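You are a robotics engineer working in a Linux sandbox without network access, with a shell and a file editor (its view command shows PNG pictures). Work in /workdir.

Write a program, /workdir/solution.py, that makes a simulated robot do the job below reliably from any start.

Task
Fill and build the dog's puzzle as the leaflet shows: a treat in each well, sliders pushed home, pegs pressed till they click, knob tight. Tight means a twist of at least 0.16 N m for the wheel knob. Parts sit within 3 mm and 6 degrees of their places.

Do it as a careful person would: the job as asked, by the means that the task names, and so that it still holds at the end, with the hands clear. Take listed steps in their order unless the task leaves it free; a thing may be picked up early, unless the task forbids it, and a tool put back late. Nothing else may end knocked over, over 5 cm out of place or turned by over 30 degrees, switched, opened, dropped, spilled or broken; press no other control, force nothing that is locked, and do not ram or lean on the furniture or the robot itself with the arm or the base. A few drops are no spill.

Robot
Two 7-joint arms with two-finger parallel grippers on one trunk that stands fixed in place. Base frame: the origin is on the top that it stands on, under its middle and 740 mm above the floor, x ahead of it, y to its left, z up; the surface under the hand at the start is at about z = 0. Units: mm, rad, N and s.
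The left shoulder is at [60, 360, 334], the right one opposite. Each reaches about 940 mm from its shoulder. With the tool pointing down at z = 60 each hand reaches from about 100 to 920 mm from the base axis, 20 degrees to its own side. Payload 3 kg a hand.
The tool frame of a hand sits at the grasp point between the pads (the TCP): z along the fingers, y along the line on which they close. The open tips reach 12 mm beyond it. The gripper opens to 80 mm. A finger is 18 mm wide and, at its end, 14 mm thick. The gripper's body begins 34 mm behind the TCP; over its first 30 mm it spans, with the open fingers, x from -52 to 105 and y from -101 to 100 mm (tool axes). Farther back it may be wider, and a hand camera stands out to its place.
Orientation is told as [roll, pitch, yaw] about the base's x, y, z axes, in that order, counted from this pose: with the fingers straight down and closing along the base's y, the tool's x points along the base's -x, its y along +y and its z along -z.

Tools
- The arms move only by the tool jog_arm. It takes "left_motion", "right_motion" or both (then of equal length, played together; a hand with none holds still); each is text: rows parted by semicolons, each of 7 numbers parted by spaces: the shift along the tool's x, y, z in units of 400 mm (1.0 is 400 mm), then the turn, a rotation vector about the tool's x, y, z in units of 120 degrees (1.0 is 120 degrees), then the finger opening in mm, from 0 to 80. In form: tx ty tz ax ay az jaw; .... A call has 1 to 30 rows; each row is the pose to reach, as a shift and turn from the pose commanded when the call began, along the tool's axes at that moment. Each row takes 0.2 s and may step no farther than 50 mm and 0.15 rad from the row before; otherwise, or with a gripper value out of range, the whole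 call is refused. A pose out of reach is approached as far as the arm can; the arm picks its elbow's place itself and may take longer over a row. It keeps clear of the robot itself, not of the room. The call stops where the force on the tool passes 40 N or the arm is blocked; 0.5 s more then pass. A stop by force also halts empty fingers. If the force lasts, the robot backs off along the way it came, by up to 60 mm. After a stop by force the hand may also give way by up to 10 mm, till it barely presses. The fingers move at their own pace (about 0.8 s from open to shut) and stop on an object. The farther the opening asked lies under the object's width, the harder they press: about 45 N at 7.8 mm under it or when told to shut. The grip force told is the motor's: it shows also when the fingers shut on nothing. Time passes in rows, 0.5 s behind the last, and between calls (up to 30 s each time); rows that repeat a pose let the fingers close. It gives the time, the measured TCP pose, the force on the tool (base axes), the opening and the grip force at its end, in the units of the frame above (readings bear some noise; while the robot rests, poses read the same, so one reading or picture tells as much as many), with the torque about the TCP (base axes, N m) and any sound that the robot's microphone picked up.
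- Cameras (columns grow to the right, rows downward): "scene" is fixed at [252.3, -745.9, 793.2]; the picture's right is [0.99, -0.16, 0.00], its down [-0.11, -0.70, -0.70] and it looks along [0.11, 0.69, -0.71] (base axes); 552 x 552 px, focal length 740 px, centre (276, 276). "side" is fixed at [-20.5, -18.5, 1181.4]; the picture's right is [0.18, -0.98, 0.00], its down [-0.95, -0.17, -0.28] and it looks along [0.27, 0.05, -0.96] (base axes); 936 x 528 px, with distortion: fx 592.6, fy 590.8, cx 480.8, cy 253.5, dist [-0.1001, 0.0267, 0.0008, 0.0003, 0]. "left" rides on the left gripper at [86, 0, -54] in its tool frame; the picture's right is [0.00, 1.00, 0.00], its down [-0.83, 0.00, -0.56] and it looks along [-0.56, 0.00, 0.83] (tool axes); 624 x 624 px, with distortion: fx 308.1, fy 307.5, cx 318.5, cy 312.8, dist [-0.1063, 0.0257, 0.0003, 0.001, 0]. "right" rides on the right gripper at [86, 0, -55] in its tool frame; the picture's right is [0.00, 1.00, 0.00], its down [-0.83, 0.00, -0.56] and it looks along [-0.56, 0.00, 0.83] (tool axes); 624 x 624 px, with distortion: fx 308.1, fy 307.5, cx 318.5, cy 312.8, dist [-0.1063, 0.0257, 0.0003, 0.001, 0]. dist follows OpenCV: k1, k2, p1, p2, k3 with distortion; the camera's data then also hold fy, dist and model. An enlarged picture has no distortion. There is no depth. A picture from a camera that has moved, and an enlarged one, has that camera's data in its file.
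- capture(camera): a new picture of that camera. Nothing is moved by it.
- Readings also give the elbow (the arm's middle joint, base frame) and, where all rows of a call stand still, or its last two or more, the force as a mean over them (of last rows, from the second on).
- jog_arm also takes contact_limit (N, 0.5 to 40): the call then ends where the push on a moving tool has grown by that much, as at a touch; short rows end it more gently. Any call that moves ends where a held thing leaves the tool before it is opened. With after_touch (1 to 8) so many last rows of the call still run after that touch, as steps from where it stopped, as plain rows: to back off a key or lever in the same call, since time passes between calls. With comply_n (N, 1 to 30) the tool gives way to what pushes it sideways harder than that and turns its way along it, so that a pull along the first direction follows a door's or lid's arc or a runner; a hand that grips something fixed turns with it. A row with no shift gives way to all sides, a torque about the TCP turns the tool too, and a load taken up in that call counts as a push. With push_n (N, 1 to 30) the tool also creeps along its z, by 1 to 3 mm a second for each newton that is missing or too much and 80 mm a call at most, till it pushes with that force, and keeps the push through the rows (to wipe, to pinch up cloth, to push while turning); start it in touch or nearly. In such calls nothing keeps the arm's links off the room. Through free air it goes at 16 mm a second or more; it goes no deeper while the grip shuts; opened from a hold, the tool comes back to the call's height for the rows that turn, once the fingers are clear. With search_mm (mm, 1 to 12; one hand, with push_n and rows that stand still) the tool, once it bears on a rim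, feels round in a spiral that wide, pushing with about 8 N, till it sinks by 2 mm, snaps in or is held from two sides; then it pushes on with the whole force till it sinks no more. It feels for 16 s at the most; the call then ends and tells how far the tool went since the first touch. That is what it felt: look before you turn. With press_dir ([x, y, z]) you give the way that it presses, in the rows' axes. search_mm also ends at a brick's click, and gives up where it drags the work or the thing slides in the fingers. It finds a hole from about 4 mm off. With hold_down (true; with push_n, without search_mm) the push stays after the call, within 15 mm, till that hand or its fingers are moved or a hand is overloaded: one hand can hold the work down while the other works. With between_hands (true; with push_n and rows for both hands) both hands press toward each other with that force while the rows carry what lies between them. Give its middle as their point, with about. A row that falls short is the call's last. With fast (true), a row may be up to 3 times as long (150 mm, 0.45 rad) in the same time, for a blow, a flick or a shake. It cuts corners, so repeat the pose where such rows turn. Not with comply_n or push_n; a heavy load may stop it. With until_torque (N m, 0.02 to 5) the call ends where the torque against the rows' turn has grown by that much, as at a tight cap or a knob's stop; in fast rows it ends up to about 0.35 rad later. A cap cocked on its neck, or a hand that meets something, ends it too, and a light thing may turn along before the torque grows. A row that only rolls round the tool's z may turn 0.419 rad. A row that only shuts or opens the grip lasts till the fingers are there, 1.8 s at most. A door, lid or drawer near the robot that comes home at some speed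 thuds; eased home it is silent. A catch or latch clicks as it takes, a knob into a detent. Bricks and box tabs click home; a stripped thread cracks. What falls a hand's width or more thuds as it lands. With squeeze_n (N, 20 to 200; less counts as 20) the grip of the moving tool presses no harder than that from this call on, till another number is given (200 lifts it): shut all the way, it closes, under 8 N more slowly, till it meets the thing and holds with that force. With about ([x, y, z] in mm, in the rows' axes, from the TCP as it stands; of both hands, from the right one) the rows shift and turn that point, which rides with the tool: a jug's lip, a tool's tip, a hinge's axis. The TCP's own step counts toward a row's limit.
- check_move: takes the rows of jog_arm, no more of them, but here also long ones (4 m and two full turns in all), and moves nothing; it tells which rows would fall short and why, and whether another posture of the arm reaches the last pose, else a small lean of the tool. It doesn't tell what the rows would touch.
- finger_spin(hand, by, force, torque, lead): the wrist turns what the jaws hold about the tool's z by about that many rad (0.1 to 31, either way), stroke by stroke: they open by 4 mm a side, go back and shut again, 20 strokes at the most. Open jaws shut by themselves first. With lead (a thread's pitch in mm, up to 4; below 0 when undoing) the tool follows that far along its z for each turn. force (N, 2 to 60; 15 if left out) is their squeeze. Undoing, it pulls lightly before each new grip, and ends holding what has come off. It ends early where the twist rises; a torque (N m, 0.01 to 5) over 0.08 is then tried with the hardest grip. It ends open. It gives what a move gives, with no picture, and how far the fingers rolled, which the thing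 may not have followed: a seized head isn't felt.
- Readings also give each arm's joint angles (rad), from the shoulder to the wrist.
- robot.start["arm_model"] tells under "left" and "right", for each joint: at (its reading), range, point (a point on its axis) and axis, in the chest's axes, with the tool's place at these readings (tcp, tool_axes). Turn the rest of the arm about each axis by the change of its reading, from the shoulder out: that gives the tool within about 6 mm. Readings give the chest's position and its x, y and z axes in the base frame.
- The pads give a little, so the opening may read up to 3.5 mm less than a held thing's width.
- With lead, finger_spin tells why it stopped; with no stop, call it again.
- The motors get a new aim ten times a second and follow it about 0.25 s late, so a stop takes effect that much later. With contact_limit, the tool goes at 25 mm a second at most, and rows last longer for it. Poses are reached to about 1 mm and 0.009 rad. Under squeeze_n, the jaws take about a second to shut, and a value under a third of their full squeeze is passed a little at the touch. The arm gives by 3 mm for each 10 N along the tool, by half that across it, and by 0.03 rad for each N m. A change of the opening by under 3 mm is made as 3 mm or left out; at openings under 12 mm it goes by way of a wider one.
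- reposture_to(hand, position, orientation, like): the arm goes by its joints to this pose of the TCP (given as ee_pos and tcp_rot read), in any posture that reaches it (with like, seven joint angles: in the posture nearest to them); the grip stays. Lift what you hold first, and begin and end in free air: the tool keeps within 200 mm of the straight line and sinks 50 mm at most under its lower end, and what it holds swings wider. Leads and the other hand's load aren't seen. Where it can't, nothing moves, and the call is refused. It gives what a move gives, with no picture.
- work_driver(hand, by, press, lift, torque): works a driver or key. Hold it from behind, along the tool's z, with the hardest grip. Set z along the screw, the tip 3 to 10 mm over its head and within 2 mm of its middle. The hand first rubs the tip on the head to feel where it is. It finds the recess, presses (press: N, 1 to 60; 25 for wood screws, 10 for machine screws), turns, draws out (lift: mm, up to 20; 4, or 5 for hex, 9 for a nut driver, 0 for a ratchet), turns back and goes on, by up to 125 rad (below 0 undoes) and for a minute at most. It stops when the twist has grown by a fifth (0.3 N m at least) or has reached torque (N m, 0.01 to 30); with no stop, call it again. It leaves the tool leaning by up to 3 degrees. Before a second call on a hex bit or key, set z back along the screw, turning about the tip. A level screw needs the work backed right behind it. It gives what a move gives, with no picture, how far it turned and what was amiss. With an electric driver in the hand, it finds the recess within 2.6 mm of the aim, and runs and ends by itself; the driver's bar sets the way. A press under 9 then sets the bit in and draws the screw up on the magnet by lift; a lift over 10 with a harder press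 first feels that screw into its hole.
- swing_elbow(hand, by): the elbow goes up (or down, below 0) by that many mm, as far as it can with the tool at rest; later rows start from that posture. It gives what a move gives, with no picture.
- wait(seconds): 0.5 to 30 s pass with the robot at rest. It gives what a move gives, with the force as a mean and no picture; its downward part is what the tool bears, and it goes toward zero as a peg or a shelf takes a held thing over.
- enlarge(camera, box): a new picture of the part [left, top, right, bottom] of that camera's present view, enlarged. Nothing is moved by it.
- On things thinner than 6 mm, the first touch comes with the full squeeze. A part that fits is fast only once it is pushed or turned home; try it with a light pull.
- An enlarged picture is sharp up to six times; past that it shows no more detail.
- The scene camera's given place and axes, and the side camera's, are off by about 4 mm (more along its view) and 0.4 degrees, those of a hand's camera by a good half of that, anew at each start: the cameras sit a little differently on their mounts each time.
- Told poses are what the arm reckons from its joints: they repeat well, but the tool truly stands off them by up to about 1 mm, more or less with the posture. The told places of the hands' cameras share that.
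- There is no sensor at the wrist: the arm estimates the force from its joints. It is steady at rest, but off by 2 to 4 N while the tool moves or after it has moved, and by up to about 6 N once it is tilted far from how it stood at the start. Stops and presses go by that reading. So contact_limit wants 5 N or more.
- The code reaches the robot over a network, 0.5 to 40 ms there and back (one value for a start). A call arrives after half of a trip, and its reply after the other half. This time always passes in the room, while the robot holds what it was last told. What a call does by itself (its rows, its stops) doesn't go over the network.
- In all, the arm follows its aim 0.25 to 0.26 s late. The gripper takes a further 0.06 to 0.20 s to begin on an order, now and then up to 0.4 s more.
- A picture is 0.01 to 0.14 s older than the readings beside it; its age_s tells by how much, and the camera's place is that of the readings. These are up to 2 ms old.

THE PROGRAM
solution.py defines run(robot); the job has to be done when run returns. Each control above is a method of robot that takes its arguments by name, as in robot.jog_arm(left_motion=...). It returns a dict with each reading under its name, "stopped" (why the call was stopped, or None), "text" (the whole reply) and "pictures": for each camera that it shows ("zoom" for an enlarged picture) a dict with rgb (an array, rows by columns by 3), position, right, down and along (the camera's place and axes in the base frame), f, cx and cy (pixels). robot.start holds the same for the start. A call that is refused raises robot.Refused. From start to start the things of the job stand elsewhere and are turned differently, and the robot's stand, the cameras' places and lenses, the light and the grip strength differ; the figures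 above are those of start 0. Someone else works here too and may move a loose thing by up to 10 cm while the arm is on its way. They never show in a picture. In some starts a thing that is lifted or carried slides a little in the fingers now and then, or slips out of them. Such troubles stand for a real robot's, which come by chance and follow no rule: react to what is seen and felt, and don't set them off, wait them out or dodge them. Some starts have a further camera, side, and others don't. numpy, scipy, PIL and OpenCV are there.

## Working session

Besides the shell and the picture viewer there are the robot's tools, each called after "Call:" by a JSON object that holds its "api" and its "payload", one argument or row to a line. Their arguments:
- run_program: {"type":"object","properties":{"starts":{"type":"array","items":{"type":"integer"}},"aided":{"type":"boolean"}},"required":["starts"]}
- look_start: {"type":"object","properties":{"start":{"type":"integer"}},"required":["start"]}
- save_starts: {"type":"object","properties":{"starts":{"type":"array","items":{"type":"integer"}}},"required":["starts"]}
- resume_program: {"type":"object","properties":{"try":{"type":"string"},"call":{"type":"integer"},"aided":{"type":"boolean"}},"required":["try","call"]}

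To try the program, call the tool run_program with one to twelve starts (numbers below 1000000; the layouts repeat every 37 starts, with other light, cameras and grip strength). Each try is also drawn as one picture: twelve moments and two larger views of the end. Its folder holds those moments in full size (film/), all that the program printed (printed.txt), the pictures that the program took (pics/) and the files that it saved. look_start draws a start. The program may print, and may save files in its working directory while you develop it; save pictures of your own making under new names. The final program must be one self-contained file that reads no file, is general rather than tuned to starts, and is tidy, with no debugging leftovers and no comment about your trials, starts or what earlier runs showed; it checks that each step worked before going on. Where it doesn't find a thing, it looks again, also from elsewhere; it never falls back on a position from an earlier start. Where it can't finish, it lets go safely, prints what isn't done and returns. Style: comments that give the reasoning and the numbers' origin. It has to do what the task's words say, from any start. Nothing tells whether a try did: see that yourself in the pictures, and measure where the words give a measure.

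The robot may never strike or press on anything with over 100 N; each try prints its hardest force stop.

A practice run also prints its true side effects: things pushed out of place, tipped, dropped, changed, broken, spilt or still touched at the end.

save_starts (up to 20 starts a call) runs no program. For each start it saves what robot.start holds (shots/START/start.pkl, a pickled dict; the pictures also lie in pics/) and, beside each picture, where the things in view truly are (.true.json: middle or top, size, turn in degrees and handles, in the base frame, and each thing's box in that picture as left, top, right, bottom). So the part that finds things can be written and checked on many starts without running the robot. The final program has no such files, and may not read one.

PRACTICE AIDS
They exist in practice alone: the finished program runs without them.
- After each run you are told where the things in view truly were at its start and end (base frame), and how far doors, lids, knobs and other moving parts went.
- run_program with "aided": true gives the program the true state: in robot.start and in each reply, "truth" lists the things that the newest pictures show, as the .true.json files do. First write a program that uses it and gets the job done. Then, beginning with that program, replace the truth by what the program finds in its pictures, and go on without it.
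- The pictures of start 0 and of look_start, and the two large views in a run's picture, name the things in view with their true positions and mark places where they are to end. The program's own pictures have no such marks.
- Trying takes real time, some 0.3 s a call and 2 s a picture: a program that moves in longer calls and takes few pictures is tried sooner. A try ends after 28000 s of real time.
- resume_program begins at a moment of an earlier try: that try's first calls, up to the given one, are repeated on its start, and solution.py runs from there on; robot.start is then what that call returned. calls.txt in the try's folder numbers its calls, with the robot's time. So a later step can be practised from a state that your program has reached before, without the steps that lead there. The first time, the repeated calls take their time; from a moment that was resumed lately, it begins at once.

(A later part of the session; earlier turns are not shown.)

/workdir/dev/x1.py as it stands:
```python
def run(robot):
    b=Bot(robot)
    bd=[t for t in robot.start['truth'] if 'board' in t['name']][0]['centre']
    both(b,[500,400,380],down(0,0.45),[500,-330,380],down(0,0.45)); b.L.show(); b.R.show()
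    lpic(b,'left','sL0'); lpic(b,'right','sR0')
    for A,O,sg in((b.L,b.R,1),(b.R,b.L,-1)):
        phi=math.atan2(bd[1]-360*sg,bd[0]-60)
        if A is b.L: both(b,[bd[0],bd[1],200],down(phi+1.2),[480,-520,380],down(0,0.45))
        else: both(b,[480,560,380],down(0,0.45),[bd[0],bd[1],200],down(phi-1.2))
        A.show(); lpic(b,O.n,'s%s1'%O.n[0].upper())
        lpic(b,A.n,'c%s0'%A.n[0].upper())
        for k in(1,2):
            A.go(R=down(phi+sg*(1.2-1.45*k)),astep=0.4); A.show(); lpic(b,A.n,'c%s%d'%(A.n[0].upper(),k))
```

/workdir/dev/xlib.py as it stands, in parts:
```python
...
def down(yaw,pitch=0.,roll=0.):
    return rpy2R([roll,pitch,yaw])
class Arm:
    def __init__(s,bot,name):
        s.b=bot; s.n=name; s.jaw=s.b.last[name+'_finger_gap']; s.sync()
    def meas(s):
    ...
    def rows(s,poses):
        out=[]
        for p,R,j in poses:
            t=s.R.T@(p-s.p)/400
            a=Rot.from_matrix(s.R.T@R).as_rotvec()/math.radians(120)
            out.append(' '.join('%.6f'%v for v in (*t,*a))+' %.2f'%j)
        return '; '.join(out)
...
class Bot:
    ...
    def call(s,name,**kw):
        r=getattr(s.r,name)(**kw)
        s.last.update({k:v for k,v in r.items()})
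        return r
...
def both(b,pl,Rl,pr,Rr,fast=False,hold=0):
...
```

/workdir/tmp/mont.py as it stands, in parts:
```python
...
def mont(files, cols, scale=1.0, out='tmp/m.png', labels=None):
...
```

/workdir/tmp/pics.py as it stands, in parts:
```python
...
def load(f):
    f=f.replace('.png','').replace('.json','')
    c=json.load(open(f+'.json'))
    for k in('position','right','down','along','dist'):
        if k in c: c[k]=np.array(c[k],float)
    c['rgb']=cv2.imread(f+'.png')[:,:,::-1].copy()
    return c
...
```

Call:
{"api": "run_program", "payload": {
  "starts": [2,7,9,11,17,19],
  "aided": true
}}

```text
start 2: the program crashed; ended at 0 s after 1 calls; force stops 0; side effects: none; picture: runs/010_start2/film.png
truly, at the start (base frame, mm): puzzle board middle [355.0, -122.0, 37.0], turned -87.0 degrees; round dog treat middle [513.0, 141.0, 17.0], turned -33.0 degrees; round dog treat middle [141.0, 116.0, 8.0], turned 117.0 degrees; round dog treat middle [173.0, -66.0, 8.0], turned -64.0 degrees; round dog treat middle [367.0, 288.0, 8.0], turned -101.0 degrees; round dog treat middle [487.0, 209.0, 8.0], turned 98.0 degrees; round dog treat middle [85.0, -117.0, 8.0], turned -19.0 degrees; round dog treat middle [383.0, 219.0, 8.0], turned 44.0 degrees; round dog treat middle [157.0, -165.0, 8.0], turned -150.0 degrees; window wheel middle [416.0, 116.0, 11.0], turned -91.0 degrees; wheel collar middle [511.0, 147.0, 5.0], turned -124.0 degrees; puzzle slider middle [205.0, -342.0, 14.0], turned 92.0 degrees; puzzle slider middle [504.0, -481.0, 14.0], turned -121.0 degrees; red cone middle [489.0, -339.0, 21.0], turned 93.0 degrees; yellow cone middle [340.0, -516.0, 21.0], turned -112.0 degrees; blue cone middle [402.0,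 -491.0, 21.0], turned -10.0 degrees
truly, at the end (base frame, mm): puzzle board middle [355.0, -122.0, 37.0], turned -87.0 degrees; round dog treat middle [513.0, 141.0, 17.0], turned -33.0 degrees; round dog treat middle [141.0, 116.0, 8.0], turned 117.0 degrees; round dog treat middle [173.0, -66.0, 8.0], turned -64.0 degrees; round dog treat middle [367.0, 288.0, 8.0], turned -101.0 degrees; round dog treat middle [487.0, 209.0, 8.0], turned 98.0 degrees; round dog treat middle [85.0, -117.0, 8.0], turned -19.0 degrees; round dog treat middle [383.0, 219.0, 8.0], turned 44.0 degrees; round dog treat middle [157.0, -165.0, 8.0], turned -150.0 degrees; window wheel middle [416.0, 116.0, 11.0], turned -91.0 degrees; wheel collar middle [511.0, 147.0, 5.0], turned -124.0 degrees; puzzle slider middle [205.0, -342.0, 14.0], turned 92.0 degrees; puzzle slider middle [504.0, -481.0, 14.0], turned -121.0 degrees; red cone middle [489.0, -339.0, 21.0], turned 93.0 degrees; yellow cone middle [340.0, -516.0, 21.0], turned -112.0 degrees; blue cone middle [402.0, -491.0, 21.0], turned -10.0 degrees
Traceback (most recent call last):
  File "solution.py", line 102, in run
    both(b,[500,400,380],down(0,0.45),[500,-330,380],down(0,0.45)); b.L.show(); b.R.show()
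    ~~~~^^^^^^^^^^^^^^^^^^^^^^^^^^^^^^^^^^^^^^^^^^^^^^^^^^^^^^^^^^
  File "solution.py", line 92, in both
    return b.call('jog_arm',**kw)
           ~~~~~~^^^^^^^^^^^^^^^^
  File "solution.py", line 45, in call
    r=getattr(s.r,name)(**kw)
Refused: 80.1 is not a number from 0 to 80

start 7: the program ran to its end; ended at 17 s after 17 calls; force stops 0; side effects: none; picture: runs/010_start7/film.png
truly, at the start (base frame, mm): puzzle board middle [384.0, -25.0, 37.0], turned -88.0 degrees; round dog treat middle [164.0, 14.0, 8.0], turned 50.0 degrees; round dog treat middle [353.0, 259.0, 16.0], turned -3.0 degrees; round dog treat middle [452.0, 247.0, 11.0], turned 2.0 degrees; round dog treat middle [281.0, 203.0, 16.0], turned -72.0 degrees; round dog treat middle [484.0, 329.0, 8.0], turned -168.0 degrees; round dog treat middle [239.0, -23.0, 8.0], turned 66.0 degrees; round dog treat middle [197.0, 335.0, 8.0], turned -93.0 degrees; round dog treat middle [397.0, 287.0, 8.0], turned 136.0 degrees; window wheel middle [576.0, 252.0, 11.0], turned 167.0 degrees; wheel collar middle [445.0, 228.0, 5.0], turned -68.0 degrees; puzzle slider middle [574.0, -39.0, 14.0], turned -64.0 degrees; puzzle slider middle [219.0, -255.0, 14.0], turned -92.0 degrees; red cone middle [277.0, -321.0, 21.0], turned 42.0 degrees; yellow cone middle [367.0, -272.0, 21.0], turned -52.0 degrees; blue cone middle [401.0, -347.0, 21.0], turned -105.0 degrees
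truly, at the end (base frame, mm): puzzle board middle [384.0, -25.0, 37.0], turned -88.0 degrees; round dog treat middle [164.0, 14.0, 8.0], turned 50.0 degrees; round dog treat middle [353.0, 259.0, 16.0], turned -3.0 degrees; round dog treat middle [452.0, 247.0, 11.0], turned 2.0 degrees; round dog treat middle [281.0, 203.0, 16.0], turned -72.0 degrees; round dog treat middle [484.0, 329.0, 8.0], turned -168.0 degrees; round dog treat middle [239.0, -23.0, 8.0], turned 66.0 degrees; round dog treat middle [197.0, 335.0, 8.0], turned -93.0 degrees; round dog treat middle [397.0, 287.0, 8.0], turned 136.0 degrees; window wheel middle [576.0, 252.0, 11.0], turned 167.0 degrees; wheel collar middle [445.0, 228.0, 5.0], turned -68.0 degrees; puzzle slider middle [574.0, -39.0, 14.0], turned -64.0 degrees; puzzle slider middle [219.0, -255.0, 14.0], turned -92.0 degrees; red cone middle [277.0, -321.0, 21.0], turned 42.0 degrees; yellow cone middle [367.0, -272.0, 21.0], turned -52.0 degrees; blue cone middle [401.0, -347.0, 21.0], turned -105.0 degrees
 left t 1.8 pos [500.2, 399.9, 380.2] err [ 0.2 -0.1  0.2] rot [0.002, 0.452, 0.002] F [0.1, 1.7, -1.7] T [-0.31, 0.02, -0.03] gap 79.9 0.0 stop None
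 right t 1.8 pos [499.8, -330.4, 380.0] err [-0.2 -0.4  0. ] rot [0.004, 0.447, 0.002] F [0.4, 0.8, -0.5] T [0.02, 0.14, -0.02] gap 79.9 0.2 stop None
 left t 5.5 pos [383.7, -25.2, 199.6] err [-0.3 -0.2 -0.4] rot [-0.002, 0.0, 0.332] F [-0.3, 0.9, 1.0] T [-0.12, -0.03, 0.05] gap 79.9 0.0 stop None
 left t 7.0 pos [384.0, -25.7, 199.6] err [ 0.  -0.7 -0.4] rot [0.002, 0.002, -1.129] F [0.2, 1.0, 0.1] T [-0.22, 0.07, 0.05] gap 79.9 0.1 stop None
 left t 8.4 pos [383.7, -25.4, 199.2] err [-0.3 -0.4 -0.8] rot [0.0, 0.002, -2.579] F [-0.6, 1.6, 1.2] T [-0.21, -0.2, -0.07] gap 79.9 0.1 stop None
 right t 13.6 pos [384.0, -26.1, 200.4] err [ 0.  -1.1  0.4] rot [0.002, 0.003, -0.401] F [-1.0, 1.1, 0.2] T [-0.11, -0.03, -0.06] gap 79.9 0.0 stop None
 right t 15.8 pos [384.0, -25.5, 199.9] err [ 0.  -0.5 -0.1] rot [0.0, 0.003, 1.056] F [0.3, 0.9, 1.2] T [0.0, -0.11, -0.08] gap 79.9 0.0 stop None
 right t 17.2 pos [384.2, -25.4, 199.8] err [ 0.2 -0.4 -0.2] rot [0.002, 0.002, 2.513] F [-0.1, -0.1, -0.5] T [-0.13, -0.14, -0.18] gap 79.9 0.2 stop None

start 9: the program crashed; ended at 0 s after 1 calls; force stops 0; side effects: none; picture: runs/010_start9/film.png
truly, at the start (base frame, mm): puzzle board middle [326.0, 163.0, 37.0], turned 179.0 degrees; round dog treat middle [281.0, 431.0, 16.0], turned -79.0 degrees; round dog treat middle [405.0, 619.0, 8.0], turned 10.0 degrees; round dog treat middle [393.0, 501.0, 8.0], turned -24.0 degrees; round dog treat middle [425.0, 705.0, 8.0], turned 89.0 degrees; round dog treat middle [561.0, 399.0, 8.0], turned 117.0 degrees; round dog treat middle [546.0, 286.0, 8.0], turned -52.0 degrees; round dog treat middle [595.0, 140.0, 8.0], turned 172.0 degrees; round dog treat middle [362.0, 387.0, 11.0], turned 176.0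 degrees; window wheel middle [463.0, 415.0, 11.0], turned -93.0 degrees; wheel collar middle [555.0, 636.0, 5.0], turned 129.0 degrees; puzzle slider middle [382.0, -109.0, 14.0], turned 164.0 degrees; puzzle slider middle [172.0, -220.0, 14.0], turned 122.0 degrees; red cone middle [272.0, -136.0, 21.0], turned -176.0 degrees; yellow cone middle [232.0, -52.0, 21.0], turned -51.0 degrees; blue cone middle [320.0, -230.0, 21.0], turned 39.0 degrees
truly, at the end (base frame, mm): puzzle board middle [326.0, 163.0, 37.0], turned 179.0 degrees; round dog treat middle [281.0, 431.0, 16.0], turned -79.0 degrees; round dog treat middle [405.0, 619.0, 8.0], turned 10.0 degrees; round dog treat middle [393.0, 501.0, 8.0], turned -24.0 degrees; round dog treat middle [425.0, 705.0, 8.0], turned 89.0 degrees; round dog treat middle [561.0, 399.0, 8.0], turned 117.0 degrees; round dog treat middle [546.0, 286.0, 8.0], turned -52.0 degrees; round dog treat middle [595.0, 140.0, 8.0], turned 172.0 degrees; round dog treat middle [362.0, 387.0, 11.0], turned 176.0 degrees; window wheel middle [463.0, 415.0, 11.0], turned -93.0 degrees; wheel collar middle [555.0, 636.0, 5.0], turned 129.0 degrees; puzzle slider middle [382.0, -109.0, 14.0], turned 164.0 degrees; puzzle slider middle [172.0, -220.0, 14.0], turned 122.0 degrees; red cone middle [272.0, -136.0, 21.0], turned -176.0 degrees; yellow cone middle [232.0, -52.0, 21.0], turned -51.0 degrees; blue cone middle [320.0, -230.0, 21.0], turned 39.0 degrees
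Traceback (most recent call last):
  File "solution.py", line 102, in run
    both(b,[500,400,380],down(0,0.45),[500,-330,380],down(0,0.45)); b.L.show(); b.R.show()
    ~~~~^^^^^^^^^^^^^^^^^^^^^^^^^^^^^^^^^^^^^^^^^^^^^^^^^^^^^^^^^^
  File "solution.py", line 92, in both
    return b.call('jog_arm',**kw)
           ~~~~~~^^^^^^^^^^^^^^^^
  File "solution.py", line 45, in call
    r=getattr(s.r,name)(**kw)
Refused: 80.1 is not a number from 0 to 80

start 11: the program ran to its end; ended at 17 s after 17 calls; force stops 0; side effects: none; picture: runs/010_start11/film.png
truly, at the start (base frame, mm): puzzle board middle [315.0, -123.0, 37.0], turned 3.0 degrees; round dog treat middle [404.0, 251.0, 8.0], turned 121.0 degrees; round dog treat middle [575.0, 119.0, 8.0], turned 7.0 degrees; round dog treat middle [140.0, 57.0, 8.0], turned 105.0 degrees; round dog treat middle [146.0, 220.0, 8.0], turned 129.0 degrees; round dog treat middle [476.0, 221.0, 12.0], turned 30.0 degrees; round dog treat middle [206.0, 238.0, 8.0], turned 78.0 degrees; round dog treat middle [307.0, 96.0, 16.0], turned 73.0 degrees; round dog treat middle [446.0, 22.0, 8.0], turned -24.0 degrees; window wheel middle [469.0, 123.0, 11.0], turned -98.0 degrees; wheel collar middle [458.0, 216.0, 5.0], turned -110.0 degrees; puzzle slider middle [207.0, -414.0, 14.0], turned 138.0 degrees; puzzle slider middle [233.0, -324.0, 14.0], turned -68.0 degrees; red cone middle [494.0, -531.0, 21.0], turned 40.0 degrees; yellow cone middle [210.0, -502.0, 21.0], turned -68.0 degrees; blue cone middle [310.0, -496.0, 21.0], turned 107.0 degrees
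truly, at the end (base frame, mm): puzzle board middle [315.0, -123.0, 37.0], turned 3.0 degrees; round dog treat middle [404.0, 251.0, 8.0], turned 121.0 degrees; round dog treat middle [575.0, 119.0, 8.0], turned 7.0 degrees; round dog treat middle [140.0, 57.0, 8.0], turned 105.0 degrees; round dog treat middle [146.0, 220.0, 8.0], turned 129.0 degrees; round dog treat middle [476.0, 221.0, 12.0], turned 30.0 degrees; round dog treat middle [206.0, 238.0, 8.0], turned 78.0 degrees; round dog treat middle [307.0, 96.0, 16.0], turned 73.0 degrees; round dog treat middle [446.0, 22.0, 8.0], turned -24.0 degrees; window wheel middle [469.0, 123.0, 11.0], turned -98.0 degrees; wheel collar middle [458.0, 216.0, 5.0], turned -110.0 degrees; puzzle slider middle [207.0, -414.0, 14.0], turned 138.0 degrees; puzzle slider middle [233.0, -324.0, 14.0], turned -68.0 degrees; red cone middle [494.0, -531.0, 21.0], turned 40.0 degrees; yellow cone middle [210.0, -502.0, 21.0], turned -68.0 degrees; blue cone middle [310.0, -496.0, 21.0], turned 107.0 degrees
 left t 1.6 pos [499.7, 399.9, 380.0] err [-0.3 -0.1  0. ] rot [-0.002, 0.449, 0.001] F [-1.0, -0.4, 0.3] T [0.01, -0.26, -0.2] gap 79.9 0.0 stop None
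 right t 1.6 pos [500.4, -330.1, 380.3] err [ 0.4 -0.1  0.3] rot [-0.002, 0.447, 0.002] F [1.6, 0.9, 1.4] T [-0.04, 0.21, 0.04] gap 79.9 0.0 stop None
 left t 5.6 pos [315.9, -122.7, 200.2] err [0.9 0.3 0.2] rot [0.003, -0.002, 0.119] F [0.1, -0.7, 0.5] T [-0.1, 0.04, -0.08] gap 79.9 0.0 stop None
 left t 7.8 pos [315.5, -122.9, 200.0] err [0.5 0.1 0. ] rot [0.002, 0.0, -1.337] F [0.9, -0.7, -0.9] T [0.14, 0.12, -0.08] gap 79.9 0.1 stop None
 left t 9.2 pos [315.6, -123.5, 200.0] err [ 0.6 -0.5  0. ] rot [0.0, 0.0, -2.793] F [-0.4, -0.9, 0.7] T [-0.06, 0.04, -0.05] gap 79.9 0.0 stop None
 right t 14.0 pos [314.9, -123.1, 199.9] err [-0.1 -0.1 -0.1] rot [-0.002, 0.0, -0.449] F [-0.5, 0.5, -0.2] T [-0.16, 0.05, -0.06] gap 79.9 0.0 stop None
 right t 15.4 pos [315.0, -122.8, 200.3] err [0.  0.2 0.3] rot [0.002, -0.002, 1.009] F [0.4, 0.1, 1.4] T [-0.09, 0.03, 0.06] gap 79.9 0.0 stop None
 right t 16.8 pos [315.2, -123.1, 200.4] err [ 0.2 -0.1  0.4] rot [0.0, 0.0, 2.459] F [0.3, 0.2, -0.2] T [-0.05, 0.1, -0.03] gap 79.9 0.1 stop None

start 17: the program ran to its end; ended at 18 s after 17 calls; force stops 0; side effects: none; picture: runs/010_start17/film.png
truly, at the start (base frame, mm): puzzle board middle [274.0, -168.0, 37.0], turned -176.0 degrees; round dog treat middle [202.0, 368.0, 8.0], turned -2.0 degrees; round dog treat middle [316.0, 363.0, 8.0], turned -34.0 degrees; round dog treat middle [538.0, 334.0, 8.0], turned 88.0 degrees; round dog treat middle [351.0, 49.0, 8.0], turned 118.0 degrees; round dog treat middle [356.0, 430.0, 8.0], turned 153.0 degrees; round dog treat middle [179.0, 300.0, 16.0], turned -162.0 degrees; round dog treat middle [395.0, 163.0, 11.0], turned 21.0 degrees; round dog treat middle [220.0, 94.0, 11.0], turned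 -179.0 degrees; window wheel middle [467.0, 56.0, 11.0], turned -95.0 degrees; wheel collar middle [401.0, 145.0, 5.0], turned -117.0 degrees; puzzle slider middle [284.0, -344.0, 14.0], turned -104.0 degrees; puzzle slider middle [512.0, -157.0, 14.0], turned 156.0 degrees; red cone middle [652.0, -383.0, 21.0], turned 137.0 degrees; yellow cone middle [543.0, -328.0, 21.0], turned -6.0 degrees; blue cone middle [321.0, -410.0, 21.0], turned 156.0 degrees
truly, at the end (base frame, mm): puzzle board middle [274.0, -168.0, 37.0], turned -176.0 degrees; round dog treat middle [202.0, 368.0, 8.0], turned -2.0 degrees; round dog treat middle [316.0, 363.0, 8.0], turned -34.0 degrees; round dog treat middle [538.0, 334.0, 8.0], turned 88.0 degrees; round dog treat middle [351.0, 49.0, 8.0], turned 118.0 degrees; round dog treat middle [356.0, 430.0, 8.0], turned 153.0 degrees; round dog treat middle [179.0, 300.0, 16.0], turned -162.0 degrees; round dog treat middle [395.0, 163.0, 11.0], turned 21.0 degrees; round dog treat middle [220.0, 94.0, 11.0], turned -179.0 degrees; window wheel middle [467.0, 56.0, 11.0], turned -95.0 degrees; wheel collar middle [401.0, 145.0, 5.0], turned -117.0 degrees; puzzle slider middle [284.0, -344.0, 14.0], turned -104.0 degrees; puzzle slider middle [512.0, -157.0, 14.0], turned 156.0 degrees; red cone middle [652.0, -383.0, 21.0], turned 137.0 degrees; yellow cone middle [543.0, -328.0, 21.0], turned -6.0 degrees; blue cone middle [321.0, -410.0, 21.0], turned 156.0 degrees
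 left t 1.8 pos [499.5, 400.1, 380.5] err [-0.5  0.1  0.5] rot [-0.004, 0.45, -0.002] F [1.4, -0.1, 0.2] T [0.11, 0.06, 0.04] gap 79.9 0.1 stop None
 right t 1.8 pos [499.5, -330.5, 379.7] err [-0.5 -0.5 -0.3] rot [0.002, 0.44, -0.002] F [-0.3, 0.5, -2.3] T [0.01, 0.05, 0.27] gap 79.9 0.1 stop None
 left t 6.1 pos [275.1, -167.1, 200.4] err [1.1 0.9 0.4] rot [0.003, 0.0, 0.016] F [0.7, 0.8, -0.6] T [-0.24, 0.11, -0.07] gap 79.9 0.1 stop None
 left t 8.2 pos [274.4, -168.9, 199.9] err [ 0.4 -0.9 -0.1] rot [0.004, 0.0, -1.436] F [0.4, 0.7, 0.1] T [-0.09, 0.11, -0.08] gap 79.9 0.0 stop None
 left t 9.6 pos [273.9, -168.0, 199.8] err [-0.1  0.  -0.2] rot [0.003, 0.003, -2.892] F [-0.2, 0.3, 0.8] T [-0.12, 0.09, -0.11] gap 79.9 0.1 stop None
 right t 15.0 pos [274.2, -168.3, 199.4] err [ 0.2 -0.3 -0.6] rot [0.002, -0.004, -0.464] F [-1.3, -0.5, -0.5] T [0.1, -0.14, 0.24] gap 79.9 0.1 stop None
 right t 16.4 pos [274.5, -168.8, 199.6] err [ 0.5 -0.8 -0.4] rot [0.004, -0.002, 0.986] F [-0.3, 0.9, -0.7] T [-0.25, 0.02, 0.06] gap 79.9 0.0 stop None
 right t 17.8 pos [274.2, -168.7, 199.6] err [ 0.2 -0.7 -0.4] rot [0.002, 0.0, 2.437] F [-0.8, -0.6, -1.2] T [0.09, -0.17, 0.02] gap 79.9 0.1 stop None

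start 19: the program ran to its end; ended at 17 s after 17 calls; force stops 0; side effects: none; picture: runs/010_start19/film.png
truly, at the start (base frame, mm): puzzle board middle [381.0, 264.0, 37.0], turned -86.0 degrees; round dog treat middle [454.0, 685.0, 8.0], turned 26.0 degrees; round dog treat middle [124.0, 604.0, 8.0], turned -56.0 degrees; round dog treat middle [458.0, 607.0, 8.0], turned 60.0 degrees; round dog treat middle [97.0, 661.0, 8.0], turned 37.0 degrees; round dog treat middle [100.0, 476.0, 8.0], turned -97.0 degrees; round dog treat middle [563.0, 340.0, 8.0], turned 168.0 degrees; round dog treat middle [427.0, 502.0, 8.0], turned 90.0 degrees; round dog treat middle [516.0, 455.0, 8.0], turned 163.0 degrees; window wheel middle [555.0, 547.0, 11.0], turned -89.0 degrees; wheel collar middle [494.0, 756.0, 5.0], turned 140.0 degrees; puzzle slider middle [247.0, 6.0, 14.0], turned -174.0 degrees; puzzle slider middle [455.0, -102.0, 14.0], turned -34.0 degrees; red cone middle [550.0, -27.0, 21.0], turned -179.0 degrees; yellow cone middle [556.0, 179.0, 21.0], turned -23.0 degrees; wheel knob middle [311.0, 739.0, 10.0], turned 59.0 degrees
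truly, at the end (base frame, mm): puzzle board middle [381.0, 264.0, 37.0], turned -86.0 degrees; round dog treat middle [454.0, 685.0, 8.0], turned 26.0 degrees; round dog treat middle [124.0, 604.0, 8.0], turned -56.0 degrees; round dog treat middle [458.0, 607.0, 8.0], turned 60.0 degrees; round dog treat middle [97.0, 661.0, 8.0], turned 37.0 degrees; round dog treat middle [100.0, 476.0, 8.0], turned -97.0 degrees; round dog treat middle [563.0, 340.0, 8.0], turned 168.0 degrees; round dog treat middle [427.0, 502.0, 8.0], turned 90.0 degrees; round dog treat middle [516.0, 455.0, 8.0], turned 163.0 degrees; window wheel middle [555.0, 547.0, 11.0], turned -89.0 degrees; wheel collar middle [494.0, 756.0, 5.0], turned 140.0 degrees; puzzle slider middle [247.0, 6.0, 14.0], turned -174.0 degrees; puzzle slider middle [455.0, -102.0, 14.0], turned -34.0 degrees; red cone middle [550.0, -27.0, 21.0], turned -179.0 degrees; yellow cone middle [556.0, 179.0, 21.0], turned -23.0 degrees; blue cone middle [217.0, 137.0, 21.0], turned 20.0 degrees
 left t 2.7 pos [500.0, 399.3, 380.1] err [ 0.  -0.7  0.1] rot [0.0, 0.447, 0.002] F [0.4, 0.8, -0.4] T [0.05, 0.16, 0.17] gap 80.0 0.0 stop None
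 right t 2.7 pos [499.4, -329.8, 380.0] err [-0.6  0.2  0. ] rot [0.007, 0.45, 0.002] F [-0.1, 0.3, -0.3] T [0.07, 0.08, 0.02] gap 80.0 0.0 stop None
 left t 5.0 pos [380.3, 264.4, 199.5] err [-0.7  0.4 -0.5] rot [-0.002, -0.005, 0.909] F [1.0, -0.3, -0.7] T [0.19, 0.28, -0.05] gap 80.0 0.1 stop None
 left t 6.4 pos [381.2, 263.9, 200.2] err [ 0.2 -0.1  0.2] rot [0.002, 0.002, -0.55] F [0.6, -0.6, 0.7] T [0.01, 0.14, 0.01] gap 80.0 0.1 stop None
 left t 7.7 pos [381.1, 263.7, 200.0] err [ 0.1 -0.3  0. ] rot [0.002, 0.002, -1.999] F [0.9, 0.4, 0.5] T [0.12, 0.06, 0.12] gap 80.0 0.1 stop None
 right t 12.9 pos [382.0, 263.0, 200.7] err [ 1.  -1.   0.7] rot [0.0, 0.0, -0.108] F [-0.5, 0.1, -0.3] T [0.03, -0.02, 0.03] gap 80.0 0.0 stop None
 right t 15.0 pos [380.7, 264.1, 200.5] err [-0.3  0.1  0.5] rot [-0.003, -0.002, 1.347] F [0.9, -0.4, -1.4] T [0.02, 0.04, 0.1] gap 80.0 0.0 stop None
 right t 16.5 pos [380.7, 264.8, 200.7] err [-0.3  0.8  0.7] rot [0.002, 0.004, 2.802] F [-0.3, -1.2, 0.5] T [0.14, 0.1, 0.02] gap 80.0 0.1 stop None
```

```bash
cd /workdir; for r in runs/01*; do echo $r $(stat -c %y $r/solution.py | cut -c12-19) $(stat -c %y $r | cut -c12-19) $(tail -1 $r/calls.txt); done; ls runs/010*
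```

```text
runs/010_start11 08:05:23 08:06:30 17 16.8 s capture
runs/010_start17 08:05:23 08:06:32 17 17.8 s capture
runs/010_start19 08:05:22 08:06:28 17 16.5 s capture
runs/010_start2 08:05:54 08:06:06
runs/010_start7 08:05:52 08:06:54 17 17.2 s capture
runs/010_start9 08:05:20 08:05:33
runs/010_start11:
cL0.pkl
cL1.pkl
cL2.pkl
cR0.pkl
cR1.pkl
cR2.pkl
calls.txt
film
film.png
pics
printed.txt
sL0.pkl
sL1.pkl
sR0.pkl
sR1.pkl
solution.py

runs/010_start17:
cL0.pkl
cL1.pkl
cL2.pkl
cR0.pkl
cR1.pkl
cR2.pkl
calls.txt
film
film.png
pics
printed.txt
sL0.pkl
sL1.pkl
sR0.pkl
sR1.pkl
solution.py

runs/010_start19:
cL0.pkl
cL1.pkl
cL2.pkl
cR0.pkl
cR1.pkl
cR2.pkl
calls.txt
film
film.png
pics
printed.txt
sL0.pkl
sL1.pkl
sR0.pkl
sR1.pkl
solution.py

runs/010_start2:
film
film.png
pics
printed.txt
solution.py

runs/010_start7:
cL0.pkl
cL1.pkl
cL2.pkl
cR0.pkl
cR1.pkl
cR2.pkl
calls.txt
film
film.png
pics
printed.txt
sL0.pkl
sL1.pkl
sR0.pkl
sR1.pkl
solution.py

runs/010_start9:
film
film.png
pics
printed.txt
solution.pytail: cannot open 'runs/010_start2/calls.txt' for reading: No such file or directory
tail: cannot open 'runs/010_start9/calls.txt' for reading: No such file or directory
```

```bash
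cd /workdir; sed -i "s/s.jaw=s.b.last\[name+'_finger_gap'\]/s.jaw=min(80,max(0,s.b.last[name+'_finger_gap']))/" dev/xlib.py; cp dev/x1.py dev/xsurvey.py; cat >> dev/x1.py <<'E'
    if abs(bd[0]-355)+abs(bd[1]+122)<3:
        A=b.L; az=0.5
        both(b,[60+330*math.cos(az),360+330*math.sin(az),200],down(az),[450,-400,300],down(0))
        f=open('probe.txt','w')
        for dy in (0,-90,-180,90):
          for lean in (0,15,30,45):
            for r in (260,230,200,170,140,120):
                u=np.array([math.cos(az),math.sin(az),0]); ax=np.array([-u[1],u[0],0])
                R=Rot.from_rotvec(ax*math.radians(lean)).as_matrix()@down(az+math.radians(dy))
                P=np.array([60,360,18.])+u*r
                poses=[(A.p,down(az+math.radians(dy)/2),40),(A.p,down(az+math.radians(dy)),40),(P-R[:,2]*80,R,40),(P,R,40)]
                t=b.call('check_move',left_motion=A.rows(poses))['text']
                print(dy,lean,r,t.replace('\n',' | '),file=f)
        f.close()
E
cat dev/xlib.py dev/x1.py > solution.py
```

```text
(no output)
```

Call:
{"api": "run_program", "payload": {
  "starts": [2,9,20,24],
  "aided": true
}}

```text
start 2: the program ran to its end; ended at 22 s after 114 calls; force stops 0; side effects: none; picture: runs/011_start2/film.png
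truly, at the start (base frame, mm): puzzle board middle [355.0, -122.0, 37.0], turned -87.0 degrees; round dog treat middle [513.0, 141.0, 17.0], turned -33.0 degrees; round dog treat middle [141.0, 116.0, 8.0], turned 117.0 degrees; round dog treat middle [173.0, -66.0, 8.0], turned -64.0 degrees; round dog treat middle [367.0, 288.0, 8.0], turned -101.0 degrees; round dog treat middle [487.0, 209.0, 8.0], turned 98.0 degrees; round dog treat middle [85.0, -117.0, 8.0], turned -19.0 degrees; round dog treat middle [383.0, 219.0, 8.0], turned 44.0 degrees; round dog treat middle [157.0, -165.0, 8.0], turned -150.0 degrees; window wheel middle [416.0, 116.0, 11.0], turned -91.0 degrees; wheel collar middle [511.0, 147.0, 5.0], turned -124.0 degrees; puzzle slider middle [205.0, -342.0, 14.0], turned 92.0 degrees; puzzle slider middle [504.0, -481.0, 14.0], turned -121.0 degrees; red cone middle [489.0, -339.0, 21.0], turned 93.0 degrees; yellow cone middle [340.0, -516.0, 21.0], turned -112.0 degrees; blue cone middle [402.0, -491.0, 21.0], turned -10.0 degrees
truly, at the end (base frame, mm): puzzle board middle [355.0, -122.0, 37.0], turned -87.0 degrees; round dog treat middle [513.0, 141.0, 17.0], turned -33.0 degrees; round dog treat middle [141.0, 116.0, 8.0], turned 117.0 degrees; round dog treat middle [367.0, 288.0, 8.0], turned -101.0 degrees; round dog treat middle [487.0, 209.0, 8.0], turned 98.0 degrees; round dog treat middle [85.0, -117.0, 8.0], turned -19.0 degrees; round dog treat middle [383.0, 219.0, 8.0], turned 44.0 degrees; round dog treat middle [157.0, -165.0, 8.0], turned -150.0 degrees; window wheel middle [416.0, 116.0, 11.0], turned -91.0 degrees; wheel collar middle [511.0, 147.0, 5.0], turned -124.0 degrees; puzzle slider middle [205.0,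 -342.0, 14.0], turned 92.0 degrees; puzzle slider middle [504.0, -481.0, 14.0], turned -121.0 degrees; red cone middle [489.0, -339.0, 21.0], turned 93.0 degrees; yellow cone middle [340.0, -516.0, 21.0], turned -112.0 degrees; blue cone middle [402.0, -491.0, 21.0], turned -10.0 degrees; wheel knob middle [574.0, 125.0, 10.0], turned -152.0 degrees
 left t 2.7 pos [499.0, 399.8, 379.8] err [-1.  -0.2 -0.2] rot [0.002, 0.449, -0.002] F [1.0, -1.1, -2.8] T [0.31, 0.16, -0.01] gap 80.1 0.1 stop None
 right t 2.7 pos [499.7, -330.6, 379.8] err [-0.3 -0.6 -0.2] rot [-0.003, 0.45, -0.003] F [-1.4, 0.5, 0.5] T [-0.05, -0.13, 0.01] gap 80.1 0.1 stop None
 left t 6.7 pos [356.0, -121.3, 200.2] err [1.  0.7 0.2] rot [-0.001, 0.002, 0.178] F [1.3, 0.4, 0.0] T [-0.17, 0.15, -0.06] gap 80.1 0.1 stop None
 left t 8.2 pos [355.6, -121.5, 200.3] err [0.6 0.5 0.3] rot [-0.002, 0.003, -1.279] F [1.2, -1.4, 0.7] T [0.09, 0.13, -0.23] gap 80.1 0.0 stop None
 left t 9.5 pos [356.0, -121.1, 200.0] err [1.  0.9 0. ] rot [-0.003, -0.001, -2.725] F [0.9, -1.4, -0.1] T [0.05, -0.09, -0.16] gap 80.1 0.1 stop None
 right t 14.2 pos [354.7, -121.9, 200.0] err [-0.3  0.1  0. ] rot [0.0, 0.0, -0.52] F [-0.9, -0.8, -0.7] T [0.01, -0.23, 0.1] gap 80.1 0.0 stop None
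 right t 15.7 pos [354.7, -121.9, 200.2] err [-0.3  0.1  0.2] rot [0.003, 0.0, 0.932] F [0.7, -1.2, -0.8] T [0.01, -0.04, -0.13] gap 80.1 0.1 stop None
 right t 17.0 pos [354.6, -121.7, 200.1] err [-0.4  0.3  0.1] rot [0.004, 0.0, 2.389] F [0.6, -0.8, -1.2] T [0.12, -0.13, 0.09] gap 80.1 0.0 stop None

start 9: the program ran to its end; ended at 15 s after 17 calls; force stops 0; side effects: none; picture: runs/011_start9/film.png
truly, at the start (base frame, mm): puzzle board middle [326.0, 163.0, 37.0], turned 179.0 degrees; round dog treat middle [281.0, 431.0, 16.0], turned -79.0 degrees; round dog treat middle [405.0, 619.0, 8.0], turned 10.0 degrees; round dog treat middle [393.0, 501.0, 8.0], turned -24.0 degrees; round dog treat middle [425.0, 705.0, 8.0], turned 89.0 degrees; round dog treat middle [561.0, 399.0, 8.0], turned 117.0 degrees; round dog treat middle [546.0, 286.0, 8.0], turned -52.0 degrees; round dog treat middle [595.0, 140.0, 8.0], turned 172.0 degrees; round dog treat middle [362.0, 387.0, 11.0], turned 176.0 degrees; window wheel middle [463.0, 415.0, 11.0], turned -93.0 degrees; wheel collar middle [555.0, 636.0, 5.0], turned 129.0 degrees; puzzle slider middle [382.0, -109.0, 14.0], turned 164.0 degrees; puzzle slider middle [172.0, -220.0, 14.0], turned 122.0 degrees; red cone middle [272.0, -136.0, 21.0], turned -176.0 degrees; yellow cone middle [232.0, -52.0, 21.0], turned -51.0 degrees; blue cone middle [320.0, -230.0, 21.0], turned 39.0 degrees
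truly, at the end (base frame, mm): puzzle board middle [326.0, 163.0, 37.0], turned 179.0 degrees; round dog treat middle [281.0, 431.0, 16.0], turned -79.0 degrees; round dog treat middle [405.0, 619.0, 8.0], turned 10.0 degrees; round dog treat middle [393.0, 501.0, 8.0], turned -24.0 degrees; round dog treat middle [425.0, 705.0, 8.0], turned 89.0 degrees; round dog treat middle [561.0, 399.0, 8.0], turned 117.0 degrees; round dog treat middle [546.0, 286.0, 8.0], turned -52.0 degrees; round dog treat middle [595.0, 140.0, 8.0], turned 172.0 degrees; round dog treat middle [362.0, 387.0, 11.0], turned 176.0 degrees; window wheel middle [463.0, 415.0, 11.0], turned -93.0 degrees; wheel collar middle [555.0, 636.0, 5.0], turned 129.0 degrees; puzzle slider middle [382.0, -109.0, 14.0], turned 164.0 degrees; puzzle slider middle [172.0, -220.0, 14.0], turned 122.0 degrees; red cone middle [272.0, -136.0, 21.0], turned -176.0 degrees; yellow cone middle [232.0, -52.0, 21.0], turned -51.0 degrees; blue cone middle [320.0, -230.0, 21.0], turned 39.0 degrees
 left t 2.4 pos [499.9, 399.9, 379.8] err [-0.1 -0.1 -0.2] rot [0.0, 0.445, 0.003] F [-0.9, -2.2, 0.8] T [0.21, -0.05, 0.12] gap 80.1 0.0 stop None
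 right t 2.4 pos [499.5, -330.1, 380.3] err [-0.5 -0.1  0.3] rot [0.005, 0.445, 0.004] F [1.6, 2.4, 0.0] T [-0.14, 0.22, 0.11] gap 80.1 0.0 stop None
 left t 4.8 pos [325.8, 163.1, 200.3] err [-0.2  0.1  0.3] rot [0.002, -0.005, 0.562] F [-0.9, 1.1, 0.9] T [-0.03, -0.16, -0.1] gap 80.1 0.2 stop None
 left t 6.3 pos [326.4, 163.2, 199.6] err [ 0.4  0.2 -0.4] rot [-0.002, -0.002, -0.892] F [-0.2, -0.3, 0.7] T [0.08, -0.03, -0.07] gap 80.1 0.1 stop None
 left t 7.7 pos [326.1, 162.9, 199.7] err [ 0.1 -0.1 -0.3] rot [0.0, -0.001, -2.34] F [0.5, -0.2, 0.5] T [0.11, -0.04, 0.02] gap 80.1 0.1 stop None
 right t 11.9 pos [325.4, 163.6, 199.8] err [-0.6  0.6 -0.2] rot [0.0, 0.003, -0.103] F [0.6, -0.6, 1.0] T [-0.02, 0.02, -0.07] gap 80.1 0.1 stop None
 right t 13.3 pos [326.1, 163.8, 200.0] err [0.1 0.8 0. ] rot [0.002, 0.002, 1.358] F [1.7, 0.0, -1.3] T [-0.14, 0.09, -0.02] gap 80.1 0.0 stop None
 right t 14.8 pos [326.3, 163.8, 200.2] err [0.3 0.8 0.2] rot [0.0, 0.004, 2.803] F [2.8, -0.6, -1.1] T [-0.19, 0.25, -0.13] gap 80.1 0.0 stop None

start 20: the program ran to its end; ended at 18 s after 17 calls; force stops 0; side effects: none; picture: runs/011_start20/film.png
truly, at the start (base frame, mm): puzzle board middle [315.0, -210.0, 37.0], turned -85.0 degrees; round dog treat middle [390.0, 290.0, 8.0], turned -88.0 degrees; round dog treat middle [176.0, 113.0, 8.0], turned -12.0 degrees; round dog treat middle [287.0, 51.0, 16.0], turned -46.0 degrees; round dog treat middle [272.0, 252.0, 11.0], turned -59.0 degrees; round dog treat middle [382.0, 42.0, 8.0], turned 82.0 degrees; round dog treat middle [344.0, 49.0, 11.0], turned -88.0 degrees; round dog treat middle [87.0, 215.0, 8.0], turned -90.0 degrees; round dog treat middle [332.0, 311.0, 8.0], turned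 -48.0 degrees; window wheel middle [566.0, 122.0, 11.0], turned 105.0 degrees; wheel collar middle [490.0, -84.0, 5.0], turned 170.0 degrees; puzzle slider middle [464.0, -517.0, 14.0], turned -167.0 degrees; puzzle slider middle [190.0, -582.0, 14.0], turned 76.0 degrees; red cone middle [334.0, -452.0, 21.0], turned -19.0 degrees; yellow cone middle [262.0, -461.0, 21.0], turned 28.0 degrees; blue cone middle [286.0, -577.0, 21.0], turned 110.0 degrees
truly, at the end (base frame, mm): puzzle board middle [315.0, -210.0, 37.0], turned -85.0 degrees; round dog treat middle [390.0, 290.0, 8.0], turned -88.0 degrees; round dog treat middle [176.0, 113.0, 8.0], turned -12.0 degrees; round dog treat middle [287.0, 51.0, 16.0], turned -46.0 degrees; round dog treat middle [272.0, 252.0, 11.0], turned -59.0 degrees; round dog treat middle [382.0, 42.0, 8.0], turned 82.0 degrees; round dog treat middle [344.0, 49.0, 11.0], turned -88.0 degrees; round dog treat middle [87.0, 215.0, 8.0], turned -90.0 degrees; round dog treat middle [332.0, 311.0, 8.0], turned -48.0 degrees; window wheel middle [566.0, 122.0, 11.0], turned 105.0 degrees; wheel collar middle [490.0, -84.0, 5.0], turned 170.0 degrees; puzzle slider middle [464.0, -517.0, 14.0], turned -167.0 degrees; puzzle slider middle [190.0, -582.0, 14.0], turned 76.0 degrees; red cone middle [334.0, -452.0, 21.0], turned -19.0 degrees; yellow cone middle [262.0, -461.0, 21.0], turned 28.0 degrees; blue cone middle [286.0, -577.0, 21.0], turned 110.0 degrees
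 left t 1.8 pos [499.7, 400.6, 379.9] err [-0.3  0.6 -0.1] rot [-0.009, 0.447, -0.004] F [-0.5, 1.7, -1.9] T [-0.05, -0.08, 0.0] gap 79.9 0.0 stop None
 right t 1.8 pos [500.0, -329.5, 379.5] err [ 0.   0.5 -0.5] rot [-0.003, 0.45, -0.002] F [-0.6, 0.7, 1.2] T [0.0, -0.5, -0.08] gap 79.9 0.0 stop None
 left t 6.1 pos [315.3, -209.5, 200.6] err [0.3 0.5 0.6] rot [-0.001, 0.003, 0.045] F [-1.0, 1.1, -0.1] T [-0.29, -0.12, -0.05] gap 79.9 0.1 stop None
 left t 8.2 pos [314.4, -209.7, 199.3] err [-0.6  0.3 -0.7] rot [0.0, 0.002, -1.398] F [-0.4, 1.2, -1.7] T [-0.08, -0.07, -0.12] gap 79.9 0.1 stop None
 left t 9.6 pos [314.1, -209.6, 200.0] err [-0.9  0.4  0. ] rot [-0.004, 0.0, -2.862] F [-1.3, 1.6, -0.4] T [-0.15, 0.0, -0.03] gap 79.9 0.0 stop None
 right t 15.1 pos [315.2, -209.9, 199.6] err [ 0.2  0.1 -0.4] rot [0.0, 0.0, -0.667] F [1.3, -0.8, 2.9] T [0.19, -0.28, 0.0] gap 79.9 0.0 stop None
 right t 16.5 pos [315.7, -210.3, 200.1] err [ 0.7 -0.3  0.1] rot [0.003, -0.002, 0.787] F [0.7, 0.6, 1.5] T [-0.16, -0.08, 0.02] gap 79.9 0.0 stop None
 right t 17.8 pos [315.5, -210.1, 200.1] err [ 0.5 -0.1  0.1] rot [-0.004, 0.0, 2.241] F [0.7, 2.6, 1.9] T [-0.05, -0.16, -0.1] gap 79.9 0.1 stop None

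start 24: the program ran to its end; ended at 16 s after 17 calls; force stops 0; side effects: none; picture: runs/011_start24/film.png
truly, at the start (base frame, mm): puzzle board middle [248.0, -25.0, 37.0], turned -3.0 degrees; round dog treat middle [230.0, 147.0, 8.0], turned 30.0 degrees; round dog treat middle [367.0, 385.0, 11.0], turned 20.0 degrees; round dog treat middle [540.0, 254.0, 8.0], turned 89.0 degrees; round dog treat middle [236.0, 282.0, 16.0], turned -107.0 degrees; round dog treat middle [567.0, 113.0, 8.0], turned 177.0 degrees; round dog treat middle [310.0, 439.0, 11.0], turned -27.0 degrees; round dog treat middle [579.0, 242.0, 8.0], turned -93.0 degrees; round dog treat middle [437.0, -53.0, 8.0], turned 97.0 degrees; window wheel middle [441.0, 254.0, 11.0], turned -98.0 degrees; wheel collar middle [449.0, 423.0, 5.0], turned -115.0 degrees; puzzle slider middle [280.0, -321.0, 14.0], turned -137.0 degrees; puzzle slider middle [434.0, -444.0, 14.0], turned 178.0 degrees; red cone middle [387.0, -286.0, 21.0], turned 73.0 degrees; yellow cone middle [335.0, -493.0, 21.0], turned 29.0 degrees; blue cone middle [392.0, -193.0, 21.0], turned 19.0 degrees
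truly, at the end (base frame, mm): puzzle board middle [248.0, -25.0, 37.0], turned -3.0 degrees; round dog treat middle [230.0, 147.0, 8.0], turned 30.0 degrees; round dog treat middle [367.0, 385.0, 11.0], turned 20.0 degrees; round dog treat middle [540.0, 254.0, 8.0], turned 89.0 degrees; round dog treat middle [236.0, 282.0, 16.0], turned -107.0 degrees; round dog treat middle [567.0, 113.0, 8.0], turned 177.0 degrees; round dog treat middle [310.0, 439.0, 11.0], turned -27.0 degrees; round dog treat middle [579.0, 242.0, 8.0], turned -93.0 degrees; round dog treat middle [437.0, -53.0, 8.0], turned 97.0 degrees; window wheel middle [441.0, 254.0, 11.0], turned -98.0 degrees; wheel collar middle [449.0, 423.0, 5.0], turned -115.0 degrees; puzzle slider middle [280.0, -321.0, 14.0], turned -137.0 degrees; puzzle slider middle [434.0, -444.0, 14.0], turned 178.0 degrees; red cone middle [387.0, -286.0, 21.0], turned 73.0 degrees; yellow cone middle [335.0, -493.0, 21.0], turned 29.0 degrees; blue cone middle [392.0, -193.0, 21.0], turned 19.0 degrees
 left t 1.6 pos [499.9, 399.9, 380.0] err [-0.1 -0.1  0. ] rot [-0.002, 0.452, 0.0] F [-2.3, 0.3, 0.5] T [0.03, -0.4, 0.06] gap 80.1 0.1 stop None
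 right t 1.6 pos [499.9, -329.8, 379.5] err [-0.1  0.2 -0.5] rot [0.005, 0.442, 0.002] F [0.7, 1.3, -1.1] T [-0.2, 0.29, 0.12] gap 80.1 0.0 stop None
 left t 5.3 pos [248.9, -24.6, 200.0] err [0.9 0.4 0. ] rot [-0.003, 0.004, 0.082] F [0.0, -0.5, -0.3] T [0.28, -0.21, -0.05] gap 80.1 0.0 stop None
 left t 6.8 pos [248.8, -24.9, 200.0] err [0.8 0.1 0. ] rot [0.002, 0.002, -1.365] F [0.3, -0.3, -0.3] T [0.09, 0.07, -0.05] gap 80.1 0.2 stop None
 left t 8.2 pos [249.1, -24.9, 199.8] err [ 1.1  0.1 -0.2] rot [0.0, 0.003, -2.821] F [-1.4, 0.0, -1.6] T [0.07, -0.19, 0.0] gap 80.1 0.0 stop None
 right t 13.7 pos [247.8, -24.9, 200.0] err [-0.2  0.1  0. ] rot [-0.002, 0.001, -0.141] F [0.6, 0.1, 0.7] T [-0.06, 0.18, 0.0] gap 80.1 0.0 stop None
 right t 15.1 pos [247.7, -24.7, 200.2] err [-0.3  0.3  0.2] rot [0.0, 0.002, 1.316] F [0.0, 0.6, -0.7] T [-0.1, 0.08, 0.06] gap 80.1 0.1 stop None
 right t 16.5 pos [247.8, -24.8, 200.1] err [-0.2  0.2  0.1] rot [0.0, 0.004, 2.763] F [0.5, 0.3, 0.1] T [-0.05, 0.12, 0.2] gap 80.1 0.0 stop None
```

```bash
cd /workdir; sed 's/left hand would fall short: //; s/(1 is at the shoulder)//; s/another posture of the arm reaches the last pose/ALT/; s/ mm and / /' runs/011_start2/probe.txt | cut -c1-150 | awk '{k=$1" "$2; if($0 ~ /row/){ if(c[k]++<2) print} else last[k]=$0} END{for(k in last) print "OK",last[k]}' | sort -s -k1,1
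```

```text
-180 0 260 row 3, 4 (row 3: the arm would meet the robot's body; short by 34.0 0.0 rad; ALT)
-180 0 230 row 3, 4 (row 3: the arm would meet the robot's body; short by 67.0 0.0 rad; ALT)
-180 15 260 every row is in reach
-180 15 230 every row is in reach
-180 30 260 every row is in reach
-180 30 230 every row is in reach
-180 45 260 every row is in reach
-180 45 230 every row is in reach
-90 0 260 every row is in reach
-90 0 230 row 3, 4 (row 3: joint 4 at its end ; short by 43.0 0.0 rad; ALT)
-90 15 260 every row is in reach
-90 15 230 every row is in reach
-90 30 260 every row is in reach
-90 30 230 every row is in reach
-90 45 260 every row is in reach
-90 45 230 every row is in reach
0 0 260 every row is in reach
0 0 230 row 3, 4 (row 3: joint 4 at its end ; short by 43.0 0.0 rad; ALT)
0 15 260 every row is in reach
0 15 230 every row is in reach
0 30 260 every row is in reach
0 30 230 every row is in reach
0 45 260 every row is in reach
0 45 230 every row is in reach
90 0 260 every row is in reach
90 0 230 row 3, 4 (row 3: joint 4 at its end ; short by 43.0 0.0 rad; ALT)
90 15 260 every row is in reach
90 15 230 every row is in reach
90 30 260 every row is in reach
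90 30 230 every row is in reach
90 45 260 every row is in reach
90 45 230 every row is in reach
```

```bash
cd /workdir; sed 's/left hand would fall short: //; s/(1 is at the shoulder)//; s/another posture of the arm reaches the last pose/ALT/; s/ mm and / /; s/the arm would meet the robot.s body/BODY/; s/at its end//; s/short by//;s/ rad//' runs/011_start2/probe.txt | grep -v "^90" | grep -v "every row" | cut -c1-110| tr -s ' ' | awk '{k=$1" "$2; if(c[k]++<3) print}'; cat > tmp/pk.py <<'E'
import pickle,cv2,numpy as np
def pk(f):
    d=pickle.load(open(f,'rb')); d['rgb']=cv2.imdecode(d['rgb'],1); return d
E
cat > tmp/a.py <<'E'
import sys; sys.path.insert(0,'tmp')
from pk import *; from mont import mont
fs=['runs/010_start19/sL0','runs/010_start19/sR0','runs/010_start19/cL1','runs/010_start17/sL0','runs/010_start17/sR0','runs/010_start17/cR0']
mont([pk(f+'.pkl')['rgb'][:,:,::-1].copy() for f in fs],3,0.9,'tmp/m1.png',fs)
E
python3 tmp/a.py
```

```text
0 0 230 row 3, 4 (row 3: joint 4 ; 43.0 0.0; ALT)
0 0 200 row 3, 4 (row 3: joint 4 ; 76.0 0.0; no clear posture reaches the last pose from here; it does with 
0 0 170 row 3, 4 (row 3: joint 4 ; 104.0 0.0; no clear posture reaches the last pose from here; it does with
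0 15 170 row 3, 4 (row 3: joint 2, 4 ; 22.0 0.035; no clear posture reaches the last pose from here; it does
0 15 140 row 3, 4 (row 3: joint 2, 4 ; 70.0 0.087; no clear posture reaches the last pose from here; it does
0 15 120 row 3, 4 (row 3: joint 2, 4 ; 97.0 0.122; no clear posture reaches the last pose from here)
0 30 140 row 4 (row 4: BODY; 35.0 0.0; no clear posture reaches the last pose from here; it does with the too
0 30 120 row 4 (row 4: BODY; 51.0 0.0; no clear posture reaches the last pose from here; it does with the too
0 45 120 row 4 (row 4: BODY; 16.0 0.0; no clear posture reaches the last pose from here; it does with the too
-90 0 230 row 3, 4 (row 3: joint 4 ; 43.0 0.0; ALT)
-90 0 200 row 3, 4 (row 3: joint 2, 4 ; 73.0 0.0; no clear posture reaches the last pose from here; it does 
-90 0 170 row 3, 4 (row 3: joint 4 ; 104.0 0.0; no clear posture reaches the last pose from here; it does wi
-90 15 170 row 3, 4 (row 3: joint 2, 4 ; 22.0 0.035; no clear posture reaches the last pose from here; it do
-90 15 140 row 3, 4 (row 3: joint 2, 4 ; 70.0 0.087; no clear posture reaches the last pose from here)
-90 15 120 row 3, 4 (row 3: joint 2, 4 ; 97.0 0.14; no clear posture reaches the last pose from here)
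-90 30 140 row 4 (row 4: BODY; 48.0 0.0; no clear posture reaches the last pose from here; it does with the t
-90 30 120 row 4 (row 4: BODY; 70.0 0.0; no clear posture reaches the last pose from here)
-90 45 140 row 4 (row 4: BODY; 8.0 0.0; no clear posture reaches the last pose from here; it does with the to
-90 45 120 row 4 (row 4: BODY; 36.0 0.0; no clear posture reaches the last pose from here)
-180 0 260 row 3, 4 (row 3: BODY; 34.0 0.0; ALT)
-180 0 230 row 3, 4 (row 3: BODY; 67.0 0.0; ALT)
-180 0 200 row 3, 4 (row 3: BODY; 94.0 0.0; ALT)
-180 15 200 row 3, 4 (row 3: BODY; 14.0 0.017; ALT)
-180 15 170 row 3, 4 (row 3: BODY; 64.0 0.14; ALT)
-180 15 140 row 3, 4 (row 3: BODY; 101.0 0.175; ALT)
-180 30 140 row 4 (row 4: joint 4, 7 ; 40.0 0.0; ALT)
-180 30 120 row 3, 4 (row 3: BODY; 30.0 0.07; no clear posture reaches the last pose from here; it does with 
```

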